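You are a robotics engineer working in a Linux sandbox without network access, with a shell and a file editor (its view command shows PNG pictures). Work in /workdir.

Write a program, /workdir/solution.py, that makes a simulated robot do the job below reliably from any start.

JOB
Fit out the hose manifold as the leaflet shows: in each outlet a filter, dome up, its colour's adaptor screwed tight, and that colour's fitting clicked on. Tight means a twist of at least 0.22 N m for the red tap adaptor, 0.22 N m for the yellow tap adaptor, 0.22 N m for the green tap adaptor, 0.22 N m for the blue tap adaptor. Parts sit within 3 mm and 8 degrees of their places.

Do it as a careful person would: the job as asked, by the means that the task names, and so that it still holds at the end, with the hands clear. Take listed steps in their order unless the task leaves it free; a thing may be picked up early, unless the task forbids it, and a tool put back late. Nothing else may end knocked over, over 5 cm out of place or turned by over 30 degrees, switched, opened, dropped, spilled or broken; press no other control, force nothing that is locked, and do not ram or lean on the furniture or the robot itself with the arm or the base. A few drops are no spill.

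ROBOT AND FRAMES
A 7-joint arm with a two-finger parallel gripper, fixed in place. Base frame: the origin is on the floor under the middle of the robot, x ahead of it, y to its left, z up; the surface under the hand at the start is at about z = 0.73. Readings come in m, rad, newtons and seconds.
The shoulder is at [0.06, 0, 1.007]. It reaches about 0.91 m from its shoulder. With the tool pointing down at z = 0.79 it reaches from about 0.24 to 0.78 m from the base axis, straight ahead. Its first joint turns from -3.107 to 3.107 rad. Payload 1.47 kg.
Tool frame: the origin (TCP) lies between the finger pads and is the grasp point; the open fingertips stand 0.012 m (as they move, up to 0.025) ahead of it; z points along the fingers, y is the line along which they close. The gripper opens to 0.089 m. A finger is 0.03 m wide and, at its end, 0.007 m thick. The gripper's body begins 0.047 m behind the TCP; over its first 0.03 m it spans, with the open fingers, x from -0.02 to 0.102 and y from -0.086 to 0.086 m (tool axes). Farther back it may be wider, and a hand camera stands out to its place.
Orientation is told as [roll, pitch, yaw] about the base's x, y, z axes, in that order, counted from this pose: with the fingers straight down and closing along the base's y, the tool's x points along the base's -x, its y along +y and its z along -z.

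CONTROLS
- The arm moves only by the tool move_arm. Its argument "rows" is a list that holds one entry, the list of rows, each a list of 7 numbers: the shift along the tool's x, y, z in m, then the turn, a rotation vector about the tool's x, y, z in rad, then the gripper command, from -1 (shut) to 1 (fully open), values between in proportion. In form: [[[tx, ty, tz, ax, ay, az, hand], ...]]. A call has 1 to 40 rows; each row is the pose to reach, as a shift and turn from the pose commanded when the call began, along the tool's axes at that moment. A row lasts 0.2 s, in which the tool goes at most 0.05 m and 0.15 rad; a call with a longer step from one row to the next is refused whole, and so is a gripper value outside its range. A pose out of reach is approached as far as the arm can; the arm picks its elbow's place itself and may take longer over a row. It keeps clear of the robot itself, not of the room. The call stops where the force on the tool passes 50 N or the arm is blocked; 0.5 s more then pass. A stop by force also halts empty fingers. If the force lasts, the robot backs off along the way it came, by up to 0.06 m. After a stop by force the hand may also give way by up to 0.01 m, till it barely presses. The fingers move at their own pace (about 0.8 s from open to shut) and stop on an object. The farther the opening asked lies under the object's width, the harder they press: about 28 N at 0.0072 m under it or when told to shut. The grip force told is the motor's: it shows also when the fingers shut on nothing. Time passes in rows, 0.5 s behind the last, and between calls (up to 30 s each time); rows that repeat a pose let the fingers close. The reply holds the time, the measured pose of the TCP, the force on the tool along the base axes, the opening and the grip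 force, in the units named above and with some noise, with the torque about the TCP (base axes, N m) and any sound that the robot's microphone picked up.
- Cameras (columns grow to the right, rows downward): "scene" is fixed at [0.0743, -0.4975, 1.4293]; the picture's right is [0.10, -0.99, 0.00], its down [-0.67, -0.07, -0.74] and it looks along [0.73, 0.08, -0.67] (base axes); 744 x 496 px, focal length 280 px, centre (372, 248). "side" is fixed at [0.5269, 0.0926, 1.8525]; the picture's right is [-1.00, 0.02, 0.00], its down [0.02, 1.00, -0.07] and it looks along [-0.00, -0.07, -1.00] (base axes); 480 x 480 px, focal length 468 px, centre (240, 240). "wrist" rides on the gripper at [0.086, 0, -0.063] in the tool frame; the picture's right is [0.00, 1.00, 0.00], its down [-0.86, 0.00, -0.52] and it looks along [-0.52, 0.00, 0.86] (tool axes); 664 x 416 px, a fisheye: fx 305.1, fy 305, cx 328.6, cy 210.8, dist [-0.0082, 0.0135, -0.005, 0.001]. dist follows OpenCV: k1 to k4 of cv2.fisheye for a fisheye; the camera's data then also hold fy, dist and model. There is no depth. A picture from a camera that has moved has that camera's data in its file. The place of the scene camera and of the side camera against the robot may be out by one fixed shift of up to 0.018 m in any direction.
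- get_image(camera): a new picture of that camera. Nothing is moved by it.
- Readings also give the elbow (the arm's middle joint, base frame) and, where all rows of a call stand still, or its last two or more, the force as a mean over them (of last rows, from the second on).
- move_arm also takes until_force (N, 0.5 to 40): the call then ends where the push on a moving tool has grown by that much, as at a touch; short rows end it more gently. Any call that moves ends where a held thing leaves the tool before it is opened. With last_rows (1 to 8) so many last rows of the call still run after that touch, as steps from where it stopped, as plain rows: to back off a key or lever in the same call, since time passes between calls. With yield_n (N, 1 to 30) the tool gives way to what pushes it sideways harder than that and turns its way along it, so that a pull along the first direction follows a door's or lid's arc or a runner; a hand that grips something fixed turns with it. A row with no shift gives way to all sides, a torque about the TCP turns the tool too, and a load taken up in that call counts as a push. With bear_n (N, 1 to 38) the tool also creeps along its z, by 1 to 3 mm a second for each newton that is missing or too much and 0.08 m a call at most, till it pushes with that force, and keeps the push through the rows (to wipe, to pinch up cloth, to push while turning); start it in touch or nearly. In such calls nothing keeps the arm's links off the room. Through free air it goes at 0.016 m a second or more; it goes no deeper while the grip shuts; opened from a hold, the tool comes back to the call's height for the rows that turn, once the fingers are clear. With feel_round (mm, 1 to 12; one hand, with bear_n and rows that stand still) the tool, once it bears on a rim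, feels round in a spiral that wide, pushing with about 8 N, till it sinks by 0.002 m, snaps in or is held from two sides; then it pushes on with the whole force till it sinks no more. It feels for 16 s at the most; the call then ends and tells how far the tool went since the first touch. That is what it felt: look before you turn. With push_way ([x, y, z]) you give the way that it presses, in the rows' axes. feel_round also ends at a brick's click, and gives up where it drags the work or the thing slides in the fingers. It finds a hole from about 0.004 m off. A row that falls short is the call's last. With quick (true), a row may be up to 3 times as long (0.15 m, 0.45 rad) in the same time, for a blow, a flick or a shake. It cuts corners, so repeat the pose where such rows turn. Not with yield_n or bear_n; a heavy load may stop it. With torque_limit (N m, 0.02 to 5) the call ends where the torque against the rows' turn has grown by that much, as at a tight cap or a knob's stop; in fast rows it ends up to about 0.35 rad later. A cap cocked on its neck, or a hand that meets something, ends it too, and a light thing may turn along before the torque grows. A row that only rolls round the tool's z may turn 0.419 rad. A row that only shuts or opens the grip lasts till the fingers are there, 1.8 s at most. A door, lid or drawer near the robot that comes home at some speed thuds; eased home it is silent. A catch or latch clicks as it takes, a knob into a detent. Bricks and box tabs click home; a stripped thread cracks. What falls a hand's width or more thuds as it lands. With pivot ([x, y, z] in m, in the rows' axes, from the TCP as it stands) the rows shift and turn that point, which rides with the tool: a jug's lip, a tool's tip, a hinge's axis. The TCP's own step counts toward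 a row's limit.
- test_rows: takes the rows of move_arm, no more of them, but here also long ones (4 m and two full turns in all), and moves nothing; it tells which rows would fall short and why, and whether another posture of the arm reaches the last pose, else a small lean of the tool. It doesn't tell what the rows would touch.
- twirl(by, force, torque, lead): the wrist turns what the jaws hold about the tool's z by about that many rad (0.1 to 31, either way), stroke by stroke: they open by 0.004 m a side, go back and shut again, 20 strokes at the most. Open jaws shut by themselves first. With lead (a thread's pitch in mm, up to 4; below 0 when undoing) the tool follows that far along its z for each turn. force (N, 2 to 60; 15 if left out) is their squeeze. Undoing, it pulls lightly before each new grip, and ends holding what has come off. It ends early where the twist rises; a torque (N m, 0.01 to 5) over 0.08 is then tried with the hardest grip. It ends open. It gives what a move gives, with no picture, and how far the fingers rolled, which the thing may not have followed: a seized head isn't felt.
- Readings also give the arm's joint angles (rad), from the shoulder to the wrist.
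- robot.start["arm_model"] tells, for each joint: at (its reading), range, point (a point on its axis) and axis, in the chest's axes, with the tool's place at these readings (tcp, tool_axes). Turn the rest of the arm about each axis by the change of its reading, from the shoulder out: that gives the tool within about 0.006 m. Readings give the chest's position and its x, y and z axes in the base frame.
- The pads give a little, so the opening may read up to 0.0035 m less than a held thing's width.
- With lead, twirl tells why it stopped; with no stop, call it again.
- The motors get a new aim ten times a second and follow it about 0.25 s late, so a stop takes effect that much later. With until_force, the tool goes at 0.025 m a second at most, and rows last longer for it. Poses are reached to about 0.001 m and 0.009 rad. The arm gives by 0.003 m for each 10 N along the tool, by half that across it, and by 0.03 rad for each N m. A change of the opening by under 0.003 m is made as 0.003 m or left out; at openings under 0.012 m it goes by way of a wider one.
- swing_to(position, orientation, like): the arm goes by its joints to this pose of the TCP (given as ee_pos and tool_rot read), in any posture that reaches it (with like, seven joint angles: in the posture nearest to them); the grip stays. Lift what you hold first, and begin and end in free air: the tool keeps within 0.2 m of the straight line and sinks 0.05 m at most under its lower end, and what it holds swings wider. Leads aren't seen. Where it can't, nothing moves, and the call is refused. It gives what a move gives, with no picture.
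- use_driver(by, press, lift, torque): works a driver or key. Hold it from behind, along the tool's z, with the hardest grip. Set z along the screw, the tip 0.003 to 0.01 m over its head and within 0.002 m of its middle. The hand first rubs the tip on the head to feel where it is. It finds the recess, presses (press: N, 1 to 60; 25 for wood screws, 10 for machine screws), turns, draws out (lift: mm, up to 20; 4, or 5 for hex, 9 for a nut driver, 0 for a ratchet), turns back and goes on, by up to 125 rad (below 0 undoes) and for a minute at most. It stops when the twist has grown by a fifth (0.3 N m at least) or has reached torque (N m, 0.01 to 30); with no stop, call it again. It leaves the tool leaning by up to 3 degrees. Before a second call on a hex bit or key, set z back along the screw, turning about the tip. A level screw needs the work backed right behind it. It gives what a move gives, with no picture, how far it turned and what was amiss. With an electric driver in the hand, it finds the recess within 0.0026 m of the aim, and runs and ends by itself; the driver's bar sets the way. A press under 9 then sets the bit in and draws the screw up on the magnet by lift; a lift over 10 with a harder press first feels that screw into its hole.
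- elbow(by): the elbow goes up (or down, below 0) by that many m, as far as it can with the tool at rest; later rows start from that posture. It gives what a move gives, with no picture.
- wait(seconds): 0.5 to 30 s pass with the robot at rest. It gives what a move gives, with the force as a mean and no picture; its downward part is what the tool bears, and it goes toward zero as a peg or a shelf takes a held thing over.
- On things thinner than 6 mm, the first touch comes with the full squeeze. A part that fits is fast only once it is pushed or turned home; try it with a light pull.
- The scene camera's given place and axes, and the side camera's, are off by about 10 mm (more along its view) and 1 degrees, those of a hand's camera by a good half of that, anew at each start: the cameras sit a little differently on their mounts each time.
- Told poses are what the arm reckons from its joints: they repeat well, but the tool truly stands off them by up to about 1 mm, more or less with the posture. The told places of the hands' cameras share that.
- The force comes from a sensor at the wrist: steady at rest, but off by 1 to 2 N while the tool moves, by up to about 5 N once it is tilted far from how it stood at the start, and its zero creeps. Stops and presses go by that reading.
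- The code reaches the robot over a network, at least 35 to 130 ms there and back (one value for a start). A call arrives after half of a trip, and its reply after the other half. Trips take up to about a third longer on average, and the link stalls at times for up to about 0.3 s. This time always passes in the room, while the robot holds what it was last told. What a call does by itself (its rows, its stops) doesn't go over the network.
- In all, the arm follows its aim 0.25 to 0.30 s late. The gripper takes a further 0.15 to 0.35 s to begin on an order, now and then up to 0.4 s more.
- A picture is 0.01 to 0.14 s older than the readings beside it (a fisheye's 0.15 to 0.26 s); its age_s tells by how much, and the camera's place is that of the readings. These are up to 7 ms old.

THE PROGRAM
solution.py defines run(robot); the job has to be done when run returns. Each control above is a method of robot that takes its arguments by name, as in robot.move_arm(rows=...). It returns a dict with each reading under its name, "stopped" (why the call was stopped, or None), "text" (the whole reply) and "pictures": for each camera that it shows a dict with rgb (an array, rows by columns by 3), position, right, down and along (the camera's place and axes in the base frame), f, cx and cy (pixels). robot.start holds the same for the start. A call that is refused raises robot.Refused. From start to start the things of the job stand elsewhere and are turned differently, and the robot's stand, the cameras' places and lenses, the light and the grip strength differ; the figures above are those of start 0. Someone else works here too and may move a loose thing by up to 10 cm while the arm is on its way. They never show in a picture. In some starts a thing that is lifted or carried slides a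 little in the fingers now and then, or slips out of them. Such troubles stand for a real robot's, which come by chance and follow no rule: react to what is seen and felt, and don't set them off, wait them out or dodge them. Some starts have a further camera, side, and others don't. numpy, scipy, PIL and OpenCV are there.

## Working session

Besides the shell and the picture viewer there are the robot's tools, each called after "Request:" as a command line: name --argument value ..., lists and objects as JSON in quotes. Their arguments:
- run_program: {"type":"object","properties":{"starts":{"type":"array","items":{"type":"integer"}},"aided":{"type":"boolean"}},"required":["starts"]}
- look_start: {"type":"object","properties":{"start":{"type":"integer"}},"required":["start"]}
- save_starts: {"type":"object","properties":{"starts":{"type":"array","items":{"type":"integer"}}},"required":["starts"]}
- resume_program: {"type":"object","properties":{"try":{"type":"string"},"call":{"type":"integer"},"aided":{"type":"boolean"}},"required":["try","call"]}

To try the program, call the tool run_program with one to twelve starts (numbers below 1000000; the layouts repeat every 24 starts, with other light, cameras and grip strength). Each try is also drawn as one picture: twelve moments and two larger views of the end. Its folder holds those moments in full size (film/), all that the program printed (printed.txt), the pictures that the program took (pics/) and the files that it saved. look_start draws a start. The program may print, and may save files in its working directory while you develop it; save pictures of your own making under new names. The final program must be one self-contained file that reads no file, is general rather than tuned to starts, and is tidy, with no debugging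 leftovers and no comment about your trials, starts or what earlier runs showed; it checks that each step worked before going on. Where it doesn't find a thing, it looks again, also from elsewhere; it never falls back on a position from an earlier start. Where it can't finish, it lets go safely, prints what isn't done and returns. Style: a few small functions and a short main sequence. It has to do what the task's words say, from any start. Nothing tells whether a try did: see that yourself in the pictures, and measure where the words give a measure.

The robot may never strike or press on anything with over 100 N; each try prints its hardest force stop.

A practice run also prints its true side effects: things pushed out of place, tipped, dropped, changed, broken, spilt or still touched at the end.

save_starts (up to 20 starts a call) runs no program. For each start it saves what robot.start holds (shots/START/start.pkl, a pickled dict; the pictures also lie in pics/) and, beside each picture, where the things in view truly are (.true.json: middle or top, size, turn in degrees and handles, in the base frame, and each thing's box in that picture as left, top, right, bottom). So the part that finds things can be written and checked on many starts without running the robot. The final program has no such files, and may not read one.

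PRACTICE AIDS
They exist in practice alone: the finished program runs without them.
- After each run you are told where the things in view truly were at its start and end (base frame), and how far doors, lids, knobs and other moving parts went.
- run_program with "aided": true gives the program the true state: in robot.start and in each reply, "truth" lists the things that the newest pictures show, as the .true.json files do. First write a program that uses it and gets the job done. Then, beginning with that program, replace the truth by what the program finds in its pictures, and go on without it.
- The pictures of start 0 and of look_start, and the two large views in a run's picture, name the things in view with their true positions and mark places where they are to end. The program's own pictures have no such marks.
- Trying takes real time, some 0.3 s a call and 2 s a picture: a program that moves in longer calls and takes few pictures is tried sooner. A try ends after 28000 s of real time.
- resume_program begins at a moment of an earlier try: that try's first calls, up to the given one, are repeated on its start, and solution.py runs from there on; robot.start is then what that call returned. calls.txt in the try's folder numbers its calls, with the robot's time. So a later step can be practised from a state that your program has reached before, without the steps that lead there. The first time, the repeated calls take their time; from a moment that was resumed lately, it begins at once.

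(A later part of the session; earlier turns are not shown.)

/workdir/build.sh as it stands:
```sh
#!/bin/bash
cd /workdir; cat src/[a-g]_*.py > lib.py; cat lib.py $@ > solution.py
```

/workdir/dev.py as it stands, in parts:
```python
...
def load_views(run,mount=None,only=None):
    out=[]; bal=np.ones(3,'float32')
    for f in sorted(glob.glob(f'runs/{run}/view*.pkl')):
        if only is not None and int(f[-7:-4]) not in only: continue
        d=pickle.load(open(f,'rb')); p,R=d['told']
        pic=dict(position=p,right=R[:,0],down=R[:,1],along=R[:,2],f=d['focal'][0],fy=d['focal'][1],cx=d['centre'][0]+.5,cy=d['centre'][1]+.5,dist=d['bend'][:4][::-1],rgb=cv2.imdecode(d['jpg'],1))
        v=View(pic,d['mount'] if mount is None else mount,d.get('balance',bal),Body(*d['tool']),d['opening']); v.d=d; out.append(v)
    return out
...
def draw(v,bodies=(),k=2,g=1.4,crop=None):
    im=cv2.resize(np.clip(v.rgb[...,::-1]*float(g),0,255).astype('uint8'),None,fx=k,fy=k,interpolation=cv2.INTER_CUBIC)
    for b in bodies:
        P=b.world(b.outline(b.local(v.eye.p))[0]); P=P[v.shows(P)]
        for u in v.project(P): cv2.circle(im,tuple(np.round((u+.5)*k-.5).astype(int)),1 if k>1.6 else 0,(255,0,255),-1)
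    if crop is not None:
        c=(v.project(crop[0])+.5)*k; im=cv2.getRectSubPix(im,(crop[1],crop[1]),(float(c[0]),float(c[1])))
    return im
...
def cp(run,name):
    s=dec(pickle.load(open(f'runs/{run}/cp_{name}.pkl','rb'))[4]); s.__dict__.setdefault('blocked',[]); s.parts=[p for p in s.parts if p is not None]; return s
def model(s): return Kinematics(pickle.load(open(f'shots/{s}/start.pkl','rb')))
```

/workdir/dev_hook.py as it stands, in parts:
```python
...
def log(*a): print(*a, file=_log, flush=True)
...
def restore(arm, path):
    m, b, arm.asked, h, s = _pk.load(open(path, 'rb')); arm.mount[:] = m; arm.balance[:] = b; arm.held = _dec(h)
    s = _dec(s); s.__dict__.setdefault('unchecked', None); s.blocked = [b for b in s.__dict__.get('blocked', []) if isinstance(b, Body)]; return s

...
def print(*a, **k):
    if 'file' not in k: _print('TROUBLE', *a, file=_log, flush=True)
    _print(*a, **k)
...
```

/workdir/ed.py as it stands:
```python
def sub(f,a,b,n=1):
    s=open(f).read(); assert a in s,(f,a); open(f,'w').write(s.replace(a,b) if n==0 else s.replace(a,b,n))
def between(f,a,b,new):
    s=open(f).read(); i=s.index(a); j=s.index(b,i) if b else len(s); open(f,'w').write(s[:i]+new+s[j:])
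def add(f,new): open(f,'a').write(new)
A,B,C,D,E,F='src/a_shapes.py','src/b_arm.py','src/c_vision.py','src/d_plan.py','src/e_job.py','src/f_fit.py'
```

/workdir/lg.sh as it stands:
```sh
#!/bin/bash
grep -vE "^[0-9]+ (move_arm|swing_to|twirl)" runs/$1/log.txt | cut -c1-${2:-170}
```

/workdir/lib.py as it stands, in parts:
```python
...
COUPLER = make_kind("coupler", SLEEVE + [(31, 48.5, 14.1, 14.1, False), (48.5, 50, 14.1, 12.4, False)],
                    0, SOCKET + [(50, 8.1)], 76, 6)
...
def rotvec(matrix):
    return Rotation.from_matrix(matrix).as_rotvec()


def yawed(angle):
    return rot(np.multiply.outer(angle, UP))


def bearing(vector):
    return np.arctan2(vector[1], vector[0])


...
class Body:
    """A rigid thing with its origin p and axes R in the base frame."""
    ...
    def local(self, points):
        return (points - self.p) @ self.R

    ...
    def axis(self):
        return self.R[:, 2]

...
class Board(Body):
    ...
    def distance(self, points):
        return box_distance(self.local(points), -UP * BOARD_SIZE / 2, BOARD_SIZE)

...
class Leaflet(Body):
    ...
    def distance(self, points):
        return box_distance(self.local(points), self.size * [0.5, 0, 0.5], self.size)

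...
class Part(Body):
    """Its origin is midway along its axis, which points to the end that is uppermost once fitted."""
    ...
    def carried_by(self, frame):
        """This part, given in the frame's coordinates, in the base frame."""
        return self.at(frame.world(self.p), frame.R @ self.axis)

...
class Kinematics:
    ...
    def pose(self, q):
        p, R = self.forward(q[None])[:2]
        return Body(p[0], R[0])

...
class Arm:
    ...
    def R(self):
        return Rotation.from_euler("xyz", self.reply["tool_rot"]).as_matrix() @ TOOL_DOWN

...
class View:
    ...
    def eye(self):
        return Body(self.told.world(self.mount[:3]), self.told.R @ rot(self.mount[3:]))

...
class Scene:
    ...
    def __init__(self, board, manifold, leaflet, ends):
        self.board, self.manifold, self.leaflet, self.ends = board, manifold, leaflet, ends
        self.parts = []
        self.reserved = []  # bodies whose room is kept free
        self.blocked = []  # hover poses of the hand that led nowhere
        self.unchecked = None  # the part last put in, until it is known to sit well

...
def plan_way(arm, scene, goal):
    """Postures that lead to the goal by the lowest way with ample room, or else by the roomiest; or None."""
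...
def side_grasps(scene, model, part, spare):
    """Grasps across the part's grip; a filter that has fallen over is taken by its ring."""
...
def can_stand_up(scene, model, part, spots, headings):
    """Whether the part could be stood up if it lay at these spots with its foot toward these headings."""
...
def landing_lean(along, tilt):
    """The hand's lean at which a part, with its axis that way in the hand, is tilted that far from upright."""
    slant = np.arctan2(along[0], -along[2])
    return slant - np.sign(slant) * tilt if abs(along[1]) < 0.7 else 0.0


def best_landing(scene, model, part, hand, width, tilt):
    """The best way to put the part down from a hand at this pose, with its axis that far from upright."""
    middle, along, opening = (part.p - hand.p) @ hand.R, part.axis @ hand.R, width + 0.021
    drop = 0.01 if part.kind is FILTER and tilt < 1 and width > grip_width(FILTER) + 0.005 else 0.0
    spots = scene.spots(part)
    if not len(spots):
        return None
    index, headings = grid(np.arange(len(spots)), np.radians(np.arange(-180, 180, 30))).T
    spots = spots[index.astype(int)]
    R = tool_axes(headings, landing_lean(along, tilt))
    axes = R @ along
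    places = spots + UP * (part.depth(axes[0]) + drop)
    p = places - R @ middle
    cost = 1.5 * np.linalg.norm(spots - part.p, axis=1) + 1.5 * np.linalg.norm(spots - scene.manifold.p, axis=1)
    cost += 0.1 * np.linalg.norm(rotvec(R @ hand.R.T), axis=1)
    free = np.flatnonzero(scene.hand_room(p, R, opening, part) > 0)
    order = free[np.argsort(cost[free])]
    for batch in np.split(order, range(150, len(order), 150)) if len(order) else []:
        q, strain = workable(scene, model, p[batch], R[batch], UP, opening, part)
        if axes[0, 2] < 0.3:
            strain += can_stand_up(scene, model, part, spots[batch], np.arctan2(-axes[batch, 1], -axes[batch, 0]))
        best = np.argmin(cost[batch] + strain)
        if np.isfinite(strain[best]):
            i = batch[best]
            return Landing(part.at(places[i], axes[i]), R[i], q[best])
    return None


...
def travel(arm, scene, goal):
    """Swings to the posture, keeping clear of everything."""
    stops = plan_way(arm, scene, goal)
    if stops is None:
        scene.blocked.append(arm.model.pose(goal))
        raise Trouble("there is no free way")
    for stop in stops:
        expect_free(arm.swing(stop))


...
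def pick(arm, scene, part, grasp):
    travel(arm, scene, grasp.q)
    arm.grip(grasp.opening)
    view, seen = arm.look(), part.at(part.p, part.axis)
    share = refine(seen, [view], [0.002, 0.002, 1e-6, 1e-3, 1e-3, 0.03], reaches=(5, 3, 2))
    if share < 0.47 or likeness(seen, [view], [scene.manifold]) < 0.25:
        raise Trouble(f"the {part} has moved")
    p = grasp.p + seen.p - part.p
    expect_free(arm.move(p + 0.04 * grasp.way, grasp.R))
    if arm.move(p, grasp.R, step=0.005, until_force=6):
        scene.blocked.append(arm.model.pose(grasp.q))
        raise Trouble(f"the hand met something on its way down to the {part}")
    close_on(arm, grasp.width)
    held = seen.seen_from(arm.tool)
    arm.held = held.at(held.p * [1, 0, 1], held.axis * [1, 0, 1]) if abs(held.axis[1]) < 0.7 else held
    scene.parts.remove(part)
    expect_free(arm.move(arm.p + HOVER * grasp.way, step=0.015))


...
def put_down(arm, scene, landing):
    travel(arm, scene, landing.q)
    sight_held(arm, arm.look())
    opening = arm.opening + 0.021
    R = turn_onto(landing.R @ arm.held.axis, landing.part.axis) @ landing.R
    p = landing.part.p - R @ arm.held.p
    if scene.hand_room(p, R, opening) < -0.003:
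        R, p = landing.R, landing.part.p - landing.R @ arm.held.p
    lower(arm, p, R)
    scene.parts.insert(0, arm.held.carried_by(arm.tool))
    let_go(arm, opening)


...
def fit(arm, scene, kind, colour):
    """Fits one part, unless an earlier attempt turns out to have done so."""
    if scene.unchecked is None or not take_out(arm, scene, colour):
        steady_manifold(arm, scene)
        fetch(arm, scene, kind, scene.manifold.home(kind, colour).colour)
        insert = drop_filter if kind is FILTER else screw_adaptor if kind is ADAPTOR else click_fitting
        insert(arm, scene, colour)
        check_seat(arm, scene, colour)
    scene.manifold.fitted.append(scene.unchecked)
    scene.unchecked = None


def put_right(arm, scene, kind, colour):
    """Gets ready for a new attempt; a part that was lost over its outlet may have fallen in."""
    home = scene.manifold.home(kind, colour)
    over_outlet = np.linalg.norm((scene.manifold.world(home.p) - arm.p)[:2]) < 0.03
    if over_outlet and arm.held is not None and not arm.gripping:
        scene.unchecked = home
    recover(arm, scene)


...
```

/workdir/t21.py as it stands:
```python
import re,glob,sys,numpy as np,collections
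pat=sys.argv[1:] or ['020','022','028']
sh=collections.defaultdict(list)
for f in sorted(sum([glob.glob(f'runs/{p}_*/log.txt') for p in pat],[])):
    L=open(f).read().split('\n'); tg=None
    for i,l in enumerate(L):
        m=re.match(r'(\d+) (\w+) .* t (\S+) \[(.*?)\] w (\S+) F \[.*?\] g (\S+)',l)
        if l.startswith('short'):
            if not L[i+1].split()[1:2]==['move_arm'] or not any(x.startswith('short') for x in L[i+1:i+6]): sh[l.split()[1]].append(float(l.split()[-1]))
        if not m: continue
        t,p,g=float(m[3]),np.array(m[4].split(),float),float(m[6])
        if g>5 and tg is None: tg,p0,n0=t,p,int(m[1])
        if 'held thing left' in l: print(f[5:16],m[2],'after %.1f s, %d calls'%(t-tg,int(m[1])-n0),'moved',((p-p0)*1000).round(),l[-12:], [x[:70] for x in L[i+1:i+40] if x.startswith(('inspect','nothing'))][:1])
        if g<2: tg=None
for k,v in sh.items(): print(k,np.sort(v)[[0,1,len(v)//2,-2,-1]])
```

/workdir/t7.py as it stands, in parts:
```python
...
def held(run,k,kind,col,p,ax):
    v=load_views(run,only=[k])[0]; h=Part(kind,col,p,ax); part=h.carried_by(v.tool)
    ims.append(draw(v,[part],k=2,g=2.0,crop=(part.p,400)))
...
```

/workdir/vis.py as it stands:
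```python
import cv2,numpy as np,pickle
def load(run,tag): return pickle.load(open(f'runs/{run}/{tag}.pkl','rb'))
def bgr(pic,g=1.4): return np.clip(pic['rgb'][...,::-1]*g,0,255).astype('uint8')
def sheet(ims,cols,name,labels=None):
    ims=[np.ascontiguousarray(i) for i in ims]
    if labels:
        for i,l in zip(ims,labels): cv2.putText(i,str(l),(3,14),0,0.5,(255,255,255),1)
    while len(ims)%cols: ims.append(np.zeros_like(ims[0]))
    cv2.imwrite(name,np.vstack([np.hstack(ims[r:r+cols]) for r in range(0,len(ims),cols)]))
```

```bash
cd /workdir; ./lg.sh 030_start46 | sed -n '/CHECKPOINT 1 /,/CHECKPOINT 4/p'; ./lg.sh 030_start38 230 | sed -n '/CHECKPOINT 8 /,/CHECKPOINT 9/p' | grep -v "^pick\|^REFUSED"; python t21.py 030
```

```text
CHECKPOINT 1 call 105
inspect filter 0.91 [0.5833 0.2103 0.7495] [ 0. -0.  1.] 29
pick filter [-0.3376  0.1295 -0.    ] [0. 0. 1.] 0.82 31
short filter 7.0
seat filter [ 0.0159 -0.4913 -0.2239] [0.0037 0.005  1.    ] 0.57 33
TROUBLE filter of the yellow outlet: the filter is not at its place
lower take_out  -0.1
CHECKPOINT 2 call 153
inspect filter 0.92 [0.5633 0.3551 0.7495] [0. 0. 1.] 38
pick filter [ 0.0121  0.031  -0.    ] [0. 0. 1.] 0.86 40
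short filter 6.7
seat filter [ 0.5637 -0.481  -0.0362] [0.0006 0.0049 1.    ] 0.66 42
CHECKPOINT 3 call 183
parts ['green end stop 0.55 0.41', 'green adaptor 0.68 -0.27', 'yellow adaptor 0.68 0.15', 'red adaptor 0.70 -0.02', 'blue adaptor 0.72 0.47', 'filter 0.55 -0.23', 'blue 
inspect filter 0.91 [ 0.547  -0.2322  0.7495] [0. 0. 1.] 51
pick filter [ 0.0671  0.1968 -0.    ] [ 0. -0.  1.] 0.85 53
short filter 5.9
seat filter [0.3042 0.3989 0.0189] [-0.0008 -0.0017  1.    ] 0.62 55
CHECKPOINT 4 call 233
CHECKPOINT 8 call 502
inspect red coupler 0.84 [0.693  0.0786 0.7578] [ 0.5778  0.8121 -0.0819] 97
relay red coupler [0.693  0.0786 0.7578] [ 0.5778  0.8121 -0.0819] w 0.031 tool z [ 0.1036  0.1457 -0.9839] -> [ 0.5003 -0.0182  0.7577] [ 0.5    0.866 -0.   ] [ 0.1294  0.2241 -0.9659]
held red coupler [0.0128 0.     0.0178] [ 0.9664 -0.      0.2571] [-0.1165 -0.1271  0.4304] 0.0 100
put coupler -0.1
inspect red coupler 0.77 [ 0.501  -0.0176  0.7587] [ 0.4988  0.8635 -0.0754] 101
relay red coupler [ 0.501  -0.0176  0.7587] [ 0.4988  0.8635 -0.0754] w 0.031 tool z [-0.0377 -0.0653 -0.9972] -> [ 0.5003 -0.0182  0.7577] [ 0.5    0.866 -0.   ] [ 0.  0. -1.]
held red coupler [0.0131 0.     0.0128] [ 1.     -0.      0.0005] [-0.0015 -0.0576  0.8494] 0.0 104
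put coupler 0.7
inspect red coupler 0.76 [ 0.5011 -0.0172  0.7592] [ 0.5074  0.8571 -0.0897] 105
relay red coupler [ 0.5011 -0.0172  0.7592] [ 0.5074  0.8571 -0.0897] w 0.031 tool z [ 0.0872  0.1472 -0.9853] -> [ 0.5003 -0.0182  0.7577] [0.5   0.866 0.   ] [ 0.1294  0.2241 -0.9659]
held red coupler [ 0.0123 -0.      0.0163] [ 0.9662 -0.      0.2579] [-0.2534  0.0637  0.9483] 0.0 108
put coupler 1.5
inspect red coupler 0.75 [ 0.501  -0.0178  0.7593] [ 0.4963  0.8631 -0.0929] 109
relay red coupler [ 0.501  -0.0178  0.7593] [ 0.4963  0.8631 -0.0929] w 0.031 tool z [ 0.0837  0.1456 -0.9858] -> [ 0.5003 -0.0182  0.7577] [ 0.5    0.866 -0.   ] [ 0.1294  0.2241 -0.9659]
held red coupler [-0.0129  0.      0.0158] [-0.9661 -0.      0.2581] [-0.0361  0.3162 -0.1321] 0.0 112
put coupler 3.4
inspect red coupler 0.78 [ 0.5012 -0.0175  0.7586] [ 0.5016  0.8618 -0.0758] 113
relay red coupler [ 0.5012 -0.0175  0.7586] [ 0.5016  0.8618 -0.0758] w 0.031 tool z [-0.0381 -0.0655 -0.9971] -> [ 0.5003 -0.0182  0.7577] [ 0.5    0.866 -0.   ] [ 0.  0. -1.]
held red coupler [0.0132 0.     0.0125] [ 1.     -0.     -0.0012] [0.0004 0.2162 0.6969] 0.0 116
put coupler 0.5
inspect red coupler 0.78 [ 0.5005 -0.0174  0.7589] [ 0.5081  0.8578 -0.0773] 117
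relay red coupler [ 0.5005 -0.0174  0.7589] [ 0.5081  0.8578 -0.0773] w 0.031 tool z [ 0.22    0.3713 -0.9021] -> [ 0.5003 -0.0182  0.7577] [0.5   0.866 0.   ] [ 0.25   0.433 -0.866]
held red coupler [-0.0111 -0.      0.0234] [-0.8651 -0.      0.5015] [-0.0232 -0.0449 -0.0399] 0.0 120
put coupler 1.9
TROUBLE coupler of the red outlet: the red coupler would not stand up
inspect red coupler 0.75 [ 0.5008 -0.0173  0.7591] [ 0.5012  0.8612 -0.0846] 124
relay red coupler [ 0.5008 -0.0173  0.7591] [ 0.5012  0.8612 -0.0846] w 0.031 tool z [ 0.0886  0.1523 -0.9844] -> [ 0.5003 -0.0182  0.7577] [0.5   0.866 0.   ] [ 0.1294  0.2241 -0.9659]
held red coupler [-0.0119  0.      0.0159] [-0.9662 -0.      0.2577] [ 0.139  -0.0841  0.5198] 0.0 127
put coupler 1.6
inspect red coupler 0.77 [ 0.5016 -0.0166  0.759 ] [ 0.5009  0.8627 -0.07  ] 128
relay red coupler [ 0.5016 -0.0166  0.759 ] [ 0.5009  0.8627 -0.07  ] w 0.031 tool z [ 0.22    0.3789 -0.8989] -> [ 0.5003 -0.0182  0.7577] [0.5   0.866 0.   ] [ 0.25   0.433 -0.866]
held red coupler [ 0.0113 -0.      0.0231] [ 0.8668 -0.      0.4987] [-0.6136 -0.2141  1.0553] 0.0 131
put coupler 0.4
inspect red coupler 0.76 [ 0.5011 -0.0176  0.7589] [ 0.4999  0.8644 -0.0541] 132
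relay red coupler [ 0.5011 -0.0176  0.7589] [ 0.4999  0.8644 -0.0541] w 0.031 tool z [-0.1555 -0.269  -0.9505] -> [ 0.5003 -0.0182  0.7577] [ 0.5    0.866 -0.   ] [-0.1294 -0.2241 -0.9659]
held red coupler [ 0.0127 -0.      0.0116] [ 0.9659 -0.     -0.2589] [0.0838 0.0754 0.3117] 0.0 135
put coupler 0.8
inspect red coupler 0.79 [ 0.5011 -0.0173  0.7589] [0.5129 0.8574 0.0432] 136
relay red coupler [ 0.5011 -0.0173  0.7589] [0.5129 0.8574 0.0432] w 0.031 tool z [-0.1967 -0.3288 -0.9237] -> [ 0.5003 -0.0182  0.767 ] [0. 0. 1.] [-0.     -0.9063 -0.4226]
held red coupler [ 0.0018 -0.      0.0152] [ 0.9068 -0.     -0.4216] [ 1.6639  0.4224 -0.7713] 0.0 139
put coupler 3.4
inspect red coupler 0.8 [ 0.5006 -0.0183  0.767 ] [-0.  0.  1.] 140
held red coupler [-0.0005 -0.      0.006 ] [ 0.002 -0.    -1.   ] [-0.0001 -0.4265 -0.0339] 0.0 143
short coupler 0.5
top  1.0
pull True
seat red coupler [ 0.0104 -0.3622 -0.2238] [0.0106 0.0118 0.9999] 0.61 144
CHECKPOINT 9 call 802
030_start24 move_arm after 10.5 s, 6 calls moved [-86. 258.  33.] he commande  ['inspect blue coupler 0.8 [ 0.6578 -0.09    0.7566] [-0.0318 -0.9988 -0']
030_start28 swing_to after 17.8 s, 5 calls moved [-56.  40.  54.] is now the   ['inspect yellow reducer 0.8 [ 0.6276 -0.3107  0.7579] [-0.213   0.977  ']
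030_start28 swing_to after 2.9 s, 2 calls moved [-89.  24.  89.] is now the   ['inspect green end stop 1.0 [0.7529 0.1919 0.7577] [0. 0. 1.] 112']
030_start28 move_arm after 1.6 s, 1 calls moved [-5.  9. 60.] he commande  ['inspect blue coupler 0.83 [ 0.6611 -0.0477  0.7586] [ 0.9981 -0.0117 -']
030_start28 move_arm after 1.6 s, 1 calls moved [-9. -6. 58.] he commande  ['inspect red coupler 0.88 [0.7056 0.2541 0.758 ] [ 0.6403  0.7676 -0.02']
030_start45 swing_to after 3.5 s, 2 calls moved [  41. -132.   60.] is now the   ['inspect red coupler 0.85 [0.6043 0.3976 0.7567] [ 0.2099 -0.9761 -0.05']
filter [5.1 5.2 6.4 8.6 8.7]
adaptor [4.9 4.9 5.9 7.  7.7]
coupler [-0.6 -0.6  0.7  1.6  1.7]
reducer [0.  0.1 0.5 1.2 1.4]
end [-0.4  0.2  0.8  1.8  2.4]
```

```bash
cd /workdir; cat > t22.py <<'EOF'
from dev import *
sc=cp('030_start38','8'); M=model(14)
print(sc.manifold.p,bearing(sc.manifold.R[:,0]),[(str(p),p.p) for p in sc.parts])
sc.parts=[p for p in sc.parts if p.colour!='red']
for p,a in (([0.501,-0.0176,0.7587],[0.4988,0.8635,-0.0754]),([0.5003,-0.0182,0.7577],[0.5,0.866,-0.06]),([0.5011,-0.0173,0.7589],[0.5129,0.8574,0.0432])):
    part=Part(COUPLER,'red',p,a); sc.parts.append(part)
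    opts=sorted(side_grasps(sc,M,part,0.013),key=lambda o:o[0])
    rows={}
    for c,g in opts:
        lean=round(landing_lean(part.axis@g.R,0),2); rows.setdefault(lean,round(c,2))
    print(sorted(rows.items()))
    print(can_stand_up(sc,M,part,np.array([[p[0],p[1],sc.board.p[2]]]),np.array([bearing(-part.axis)])))
    for lean in (-2):pass
EOF
sed -i '/for lean in (-2)/c\    sc.parts.remove(part)' t22.py; python t22.py
```

```text
[ 0.5712 -0.1062  0.7427] -2.270090872253887 [('yellow reducer', array([ 0.5757, -0.3449,  0.7596])), ('green end stop', array([0.5815, 0.0978, 0.7577])), ('blue coupler', array([ 0.5738, -0.2645,  0.758 ])), ('red coupler', array([0.6941, 0.0781, 0.7587]))]
[(np.float64(-2.36), np.float64(0.29)), (np.float64(-2.09), np.float64(0.17)), (np.float64(-1.83), np.float64(0.17)), (np.float64(-1.57), np.float64(0.07)), (np.float64(-1.31), np.float64(0.22)), (np.float64(-1.22), np.float64(0.44)), (np.float64(-1.13), np.float64(0.53)), (np.float64(-1.05), np.float64(0.87)), (np.float64(-0.96), np.float64(0.87)), (np.float64(-0.87), np.float64(1.09)), (np.float64(-0.79), np.float64(1.0)), (np.float64(1.22), np.float64(0.38)), (np.float64(1.31), np.float64(0.18)), (np.float64(1.57), np.float64(0.07)), (np.float64(1.83), np.float64(0.17)), (np.float64(2.09), np.float64(0.17)), (np.float64(2.36), np.float64(0.33)), (np.float64(2.62), np.float64(0.58)), (np.float64(2.88), np.float64(0.73))]
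[0.249]
[(np.float64(-2.36), np.float64(0.33)), (np.float64(-2.09), np.float64(0.2)), (np.float64(-1.83), np.float64(0.14)), (np.float64(-1.57), np.float64(0.13)), (np.float64(-1.31), np.float64(0.18)), (np.float64(-1.22), np.float64(0.49)), (np.float64(-1.13), np.float64(0.57)), (np.float64(-1.05), np.float64(0.99)), (np.float64(-0.96), np.float64(1.12)), (np.float64(-0.87), np.float64(1.24)), (np.float64(-0.79), np.float64(1.26)), (np.float64(-0.7), np.float64(1.11)), (np.float64(1.22), np.float64(0.43)), (np.float64(1.31), np.float64(0.14)), (np.float64(1.57), np.float64(0.13)), (np.float64(1.83), np.float64(0.14)), (np.float64(2.09), np.float64(0.2)), (np.float64(2.36), np.float64(0.38)), (np.float64(2.62), np.float64(0.59)), (np.float64(2.88), np.float64(0.76))]
[0.2492]
[(np.float64(-2.36), np.float64(1.25)), (np.float64(-2.09), np.float64(0.24)), (np.float64(-1.83), np.float64(0.13)), (np.float64(-1.57), np.float64(0.13)), (np.float64(-1.31), np.float64(0.17)), (np.float64(-1.22), np.float64(0.33)), (np.float64(-1.13), np.float64(0.42)), (np.float64(-1.05), np.float64(0.57)), (np.float64(-0.96), np.float64(0.78)), (np.float64(-0.87), np.float64(0.8)), (np.float64(-0.79), np.float64(0.93)), (np.float64(-0.7), np.float64(0.93)), (np.float64(-0.61), np.float64(0.91)), (np.float64(1.13), np.float64(0.36)), (np.float64(1.22), np.float64(0.29)), (np.float64(1.31), np.float64(0.16)), (np.float64(1.57), np.float64(0.13)), (np.float64(1.83), np.float64(0.13)), (np.float64(2.09), np.float64(0.24)), (np.float64(2.36), np.float64(0.49)), (np.float64(2.62), np.float64(0.66))]
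[0.2501]
```

```bash
cd /workdir; cat > e.py <<'EOF'
from ed import *
sub(D,"""        self.blocked = []  # hover poses of the hand that led nowhere
""","""        self.goal = None  # the hover pose that the hand last set out for
        self.blocked = []  # hover poses at which something went wrong
        self.laid = []  # parts as they were put down during the present step
""")
sub(D,"""    cost += 0.1 * np.linalg.norm(rotvec(R @ hand.R.T), axis=1)
""","""    cost += 0.1 * np.linalg.norm(rotvec(R @ hand.R.T), axis=1)
    for earlier in scene.laid:
        cost += (np.linalg.norm(places - earlier.p, axis=1) < 0.05) * (abs(earlier.axis[2] - axes[0, 2]) < 0.3)
""")
sub(E,"""    stops = plan_way(arm, scene, goal)
    if stops is None:
        scene.blocked.append(arm.model.pose(goal))
""","""    scene.goal, stops = arm.model.pose(goal), plan_way(arm, scene, goal)
    if stops is None:
""")
sub(E,"""        scene.blocked.append(arm.model.pose(grasp.q))
""","")
sub(E,"""    scene.parts.insert(0, arm.held.carried_by(arm.tool))
""","""    scene.parts.insert(0, arm.held.carried_by(arm.tool))
    scene.laid.append(landing.part)
""")
sub(F,"""    scene.manifold.fitted.append(scene.unchecked)
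    scene.unchecked = None
""","""    scene.manifold.fitted.append(scene.unchecked)
    scene.unchecked, scene.blocked, scene.laid = None, [], []
""")
sub(F,'''    """Gets ready for a new attempt; a part that was lost over its outlet may have fallen in."""
''','''    """Gets ready for an attempt by another way; a part that was lost over its outlet may have fallen in."""
    scene.blocked.append(scene.goal)
''')
sub('dev_hook.py',"s.__dict__.setdefault('unchecked', None);","s.__dict__.setdefault('unchecked', None); s.laid = []; s.goal = arm.tool;")
sub('dev.py',"s.__dict__.setdefault('blocked',[]);","s.blocked=[]; s.laid=[];")
EOF
python e.py; ./build.sh dev_hook.py
cat > t23.py <<'EOF'
from dev import *
import sys
ims=[]
for run,key in (('023_start15','green adaptor was not found'),('023_start10','red adaptor was not found'),('023_start7','filter was not found'),('023_start7','green adaptor was not found')):
    L=open(f'runs/{run}/log.txt').read().split('\n')
    i=[k for k,l in enumerate(L) if key in l][0]
    t=float(re.search(r' t (\S+)',[l for l in L[:i] if ' t ' in l][-1])[1])
    fs=sorted(glob.glob(f'runs/{run}/view*.pkl'))
    ts=[pickle.load(open(f,'rb'))['t'] for f in fs]
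    k=int(np.searchsorted(ts,t+2)); print(run,key,k,t)
    vs=load_views(run,only=[k,k+1,k+2]); ims+=[draw(v,k=1,g=1.3) for v in vs]
sheet(ims,3,'v/a.png')
EOF
python t23.py
```

```text
023_start15 green adaptor was not found 214 1764.0
023_start10 red adaptor was not found 137 1086.1
023_start7 filter was not found 75 581.7
023_start7 green adaptor was not found 307 2674.7
```

View /workdir/v/a.png

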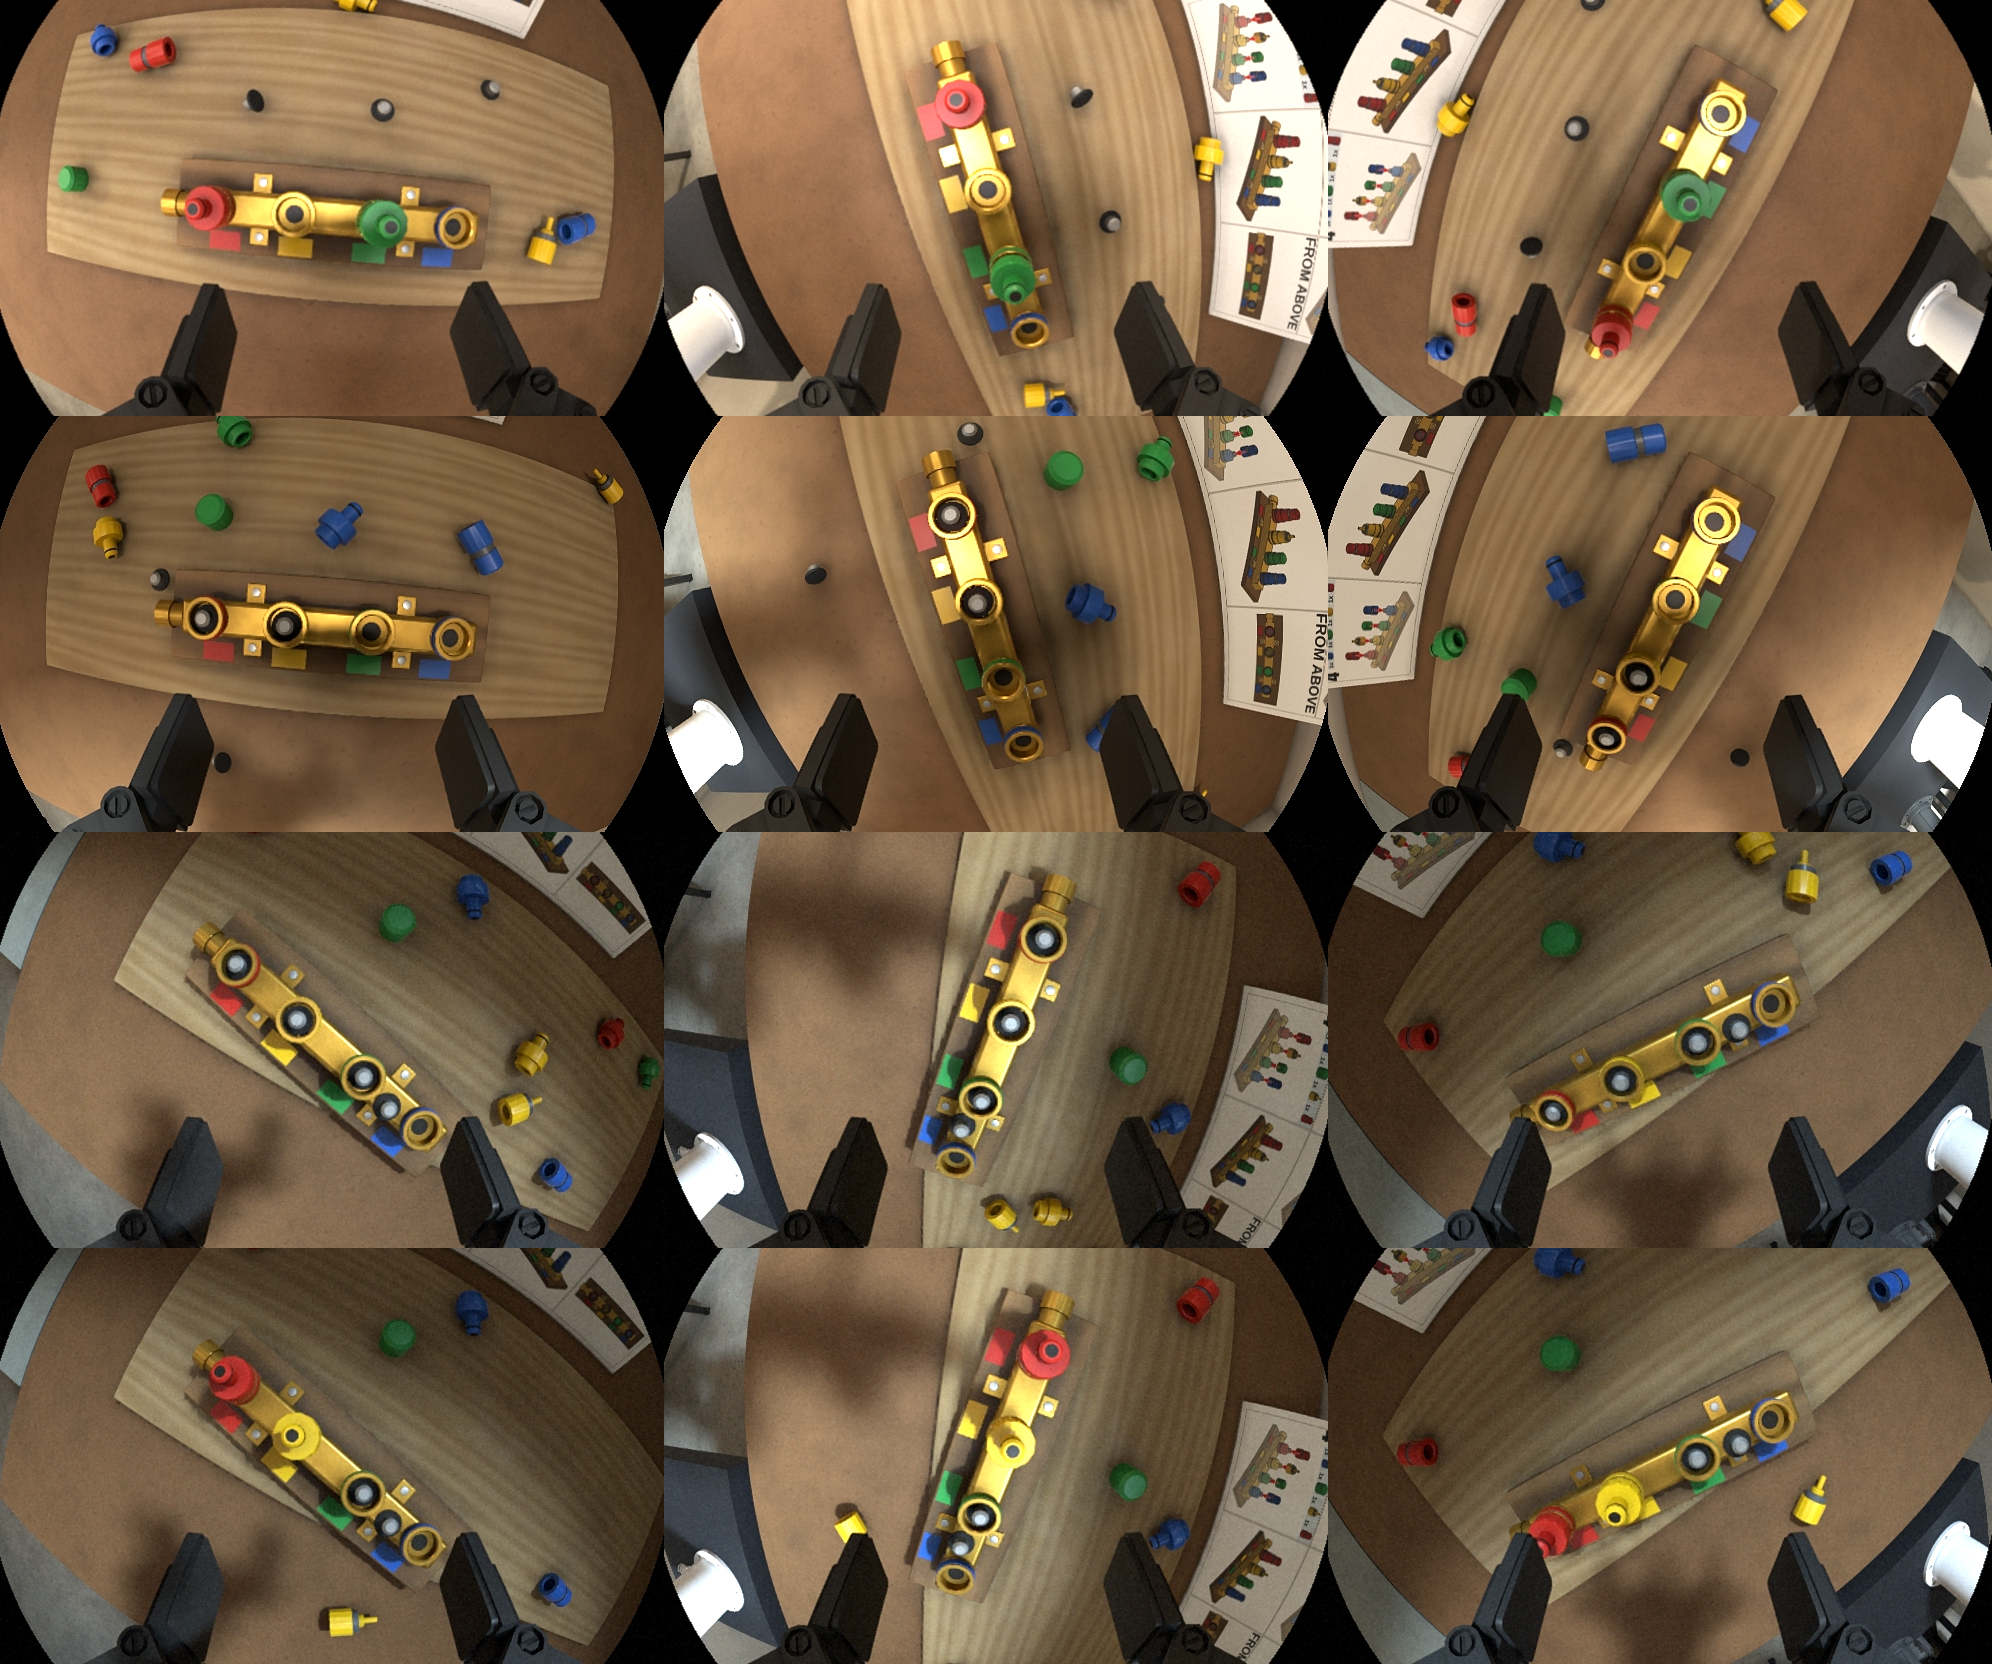

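```bash
cd /workdir; cat > t24.py <<'EOF'
from dev import *
rows=[];P=[]
for r in sorted(glob.glob('runs/028_*')+glob.glob('runs/030_*')):
    sc=cp(r[5:],'0'); b=sc.board; m=sc.manifold
    bl=Body(b.p,yawed((bearing(b.R[:,0])%np.pi)-np.pi/2))
    L=np.array([bl.local(p.p) for p in sc.parts]); P.append(L)
    pp=np.array([p.p[:2] for p in sc.parts]); d=np.linalg.norm(pp[:,None]-pp,axis=2)+np.eye(len(pp))
    print(r[9:],b.p[:2].round(2),round(np.degrees(bearing(bl.R[:,0]))),'m',bl.local(m.p)[:2].round(2),m.p[0].round(3),round(np.degrees(bearing(m.R[:,0]))),'leaf',bl.local(sc.leaflet.p)[:2].round(2),'ends',np.round(sc.ends,2),len(pp),'dmin %.3f man %.3f rmax %.2f'%(d.min(),min(m.distance(p.p[None])[0] for p in sc.parts),np.hypot(*pp.T).max()))
P=np.vstack(P); print(np.percentile(P[:,:2],[0,2,10,50,90,98,100],axis=0).round(3).T)
EOF
python t24.py; ls shots
```

```text
start16 [0.61 0.03] -3 m [-0.07 -0.  ] 0.545 -93 leaf [0.22 0.02] ends [-0.59  0.67] 12 dmin 0.063 man 0.033 rmax 0.87
start17 [0.6  0.05] 6 m [-0.13  0.05] 0.47 91 leaf [0.24 0.1 ] ends [-0.5   0.74] 12 dmin 0.065 man 0.038 rmax 0.82
start18 [0.62 0.05] 0 m [-0.13 -0.05] 0.498 -113 leaf [0.19 0.04] ends [-0.6   0.66] 13 dmin 0.018 man 0.067 rmax 0.84
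start19 [0.61 0.02] 1 m [-0.15  0.08] 0.464 173 leaf [0.22 0.1 ] ends [-0.6   0.66] 12 dmin 0.058 man 0.059 rmax 0.79
start23 [ 0.62 -0.01] -1 m [-0.15  0.08] 0.477 -161 leaf [0.2  0.05] ends [-0.64  0.62] 12 dmin 0.053 man 0.060 rmax 0.84
start25 [0.64 0.03] 0 m [-0.14 -0.02] 0.502 116 leaf [ 0.19 -0.07] ends [-0.6   0.66] 12 dmin 0.068 man 0.047 rmax 0.87
start26 [0.62 0.07] -4 m [-0.14 -0.04] 0.472 -9 leaf [0.21 0.05] ends [-0.54  0.72] 12 dmin 0.058 man 0.037 rmax 0.84
start29 [ 0.64 -0.02] 0 m [-0.17  0.  ] 0.471 -32 leaf [ 0.19 -0.08] ends [-0.65  0.61] 12 dmin 0.055 man 0.075 rmax 0.82
start31 [0.62 0.12] -3 m [-0.1   0.14] 0.523 -105 leaf [0.21 0.05] ends [-0.5   0.76] 12 dmin 0.053 man 0.057 rmax 0.86
start33 [ 0.6  -0.07] -3 m [-0.13  0.06] 0.478 63 leaf [0.21 0.06] ends [-0.7   0.57] 12 dmin 0.053 man 0.109 rmax 0.84
start34 [0.63 0.03] -1 m [-0.07  0.  ] 0.558 -91 leaf [0.21 0.01] ends [-0.6   0.67] 12 dmin 0.059 man 0.037 rmax 0.85
start39 [0.63 0.05] 1 m [-0.07  0.  ] 0.557 -89 leaf [ 0.2  -0.02] ends [-0.6   0.67] 12 dmin 0.059 man 0.043 rmax 0.84
start24 [ 0.62 -0.04] 1 m [-0.03  0.31] 0.583 97 leaf [ 0.19 -0.02] ends [-0.65  0.61] 12 dmin 0.056 man 0.063 rmax 0.83
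start27 [ 0.62 -0.  ] -2 m [-0.16  0.04] 0.467 94 leaf [ 0.22 -0.06] ends [-0.65  0.61] 12 dmin 0.049 man 0.085 rmax 0.85
start28 [0.64 0.05] -1 m [-0.15 -0.01] 0.485 128 leaf [0.2  0.01] ends [-0.55  0.71] 12 dmin 0.064 man 0.042 rmax 0.81
start30 [0.59 0.2 ] -1 m [-0.11 -0.01] 0.481 -125 leaf [0.21 0.05] ends [-0.39  0.87] 12 dmin 0.062 man 0.091 rmax 0.91
start32 [0.57 0.19] -2 m [-0.07 -0.  ] 0.502 -92 leaf [ 0.25 -0.02] ends [-0.5   0.72] 12 dmin 0.064 man 0.028 rmax 0.85
start35 [ 0.63 -0.07] 1 m [-0.16 -0.03] 0.474 -26 leaf [ 0.19 -0.  ] ends [-0.7   0.57] 12 dmin 0.065 man 0.042 rmax 0.87
start36 [ 0.63 -0.07] -1 m [-0.12  0.06] 0.504 105 leaf [0.19 0.02] ends [-0.7   0.57] 11 dmin 0.048 man 0.074 rmax 0.78
start37 [ 0.58 -0.01] 1 m [-0.09 -0.16] 0.491 -96 leaf [0.24 0.06] ends [-0.6   0.67] 12 dmin 0.049 man 0.047 rmax 0.84
start38 [ 0.62 -0.02] 1 m [-0.16 -0.04] 0.464 -159 leaf [ 0.21 -0.01] ends [-0.65  0.62] 12 dmin 0.077 man 0.067 rmax 0.88
start45 [0.59 0.18] 3 m [-0.1  -0.04] 0.488 78 leaf [ 0.23 -0.03] ends [-0.49  0.77] 12 dmin 0.047 man 0.051 rmax 0.80
start46 [0.57 0.12] -3 m [-0.07 -0.  ] 0.502 -93 leaf [ 0.23 -0.  ] ends [-0.5   0.76] 12 dmin 0.047 man 0.032 rmax 0.86
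start58 [0.63 0.03] -2 m [-0.07  0.  ] 0.556 -92 leaf [0.2  0.01] ends [-0.59  0.67] 12 dmin 0.059 man 0.038 rmax 0.85
[[-0.158 -0.146 -0.077  0.052  0.136  0.16   0.217]
 [-0.398 -0.371 -0.317 -0.003  0.295  0.36   0.389]]
0
1
10
11
12
13
14
15
16
17
18
19
2
20
21
22
23
3
4
5
6
7
8
9
```

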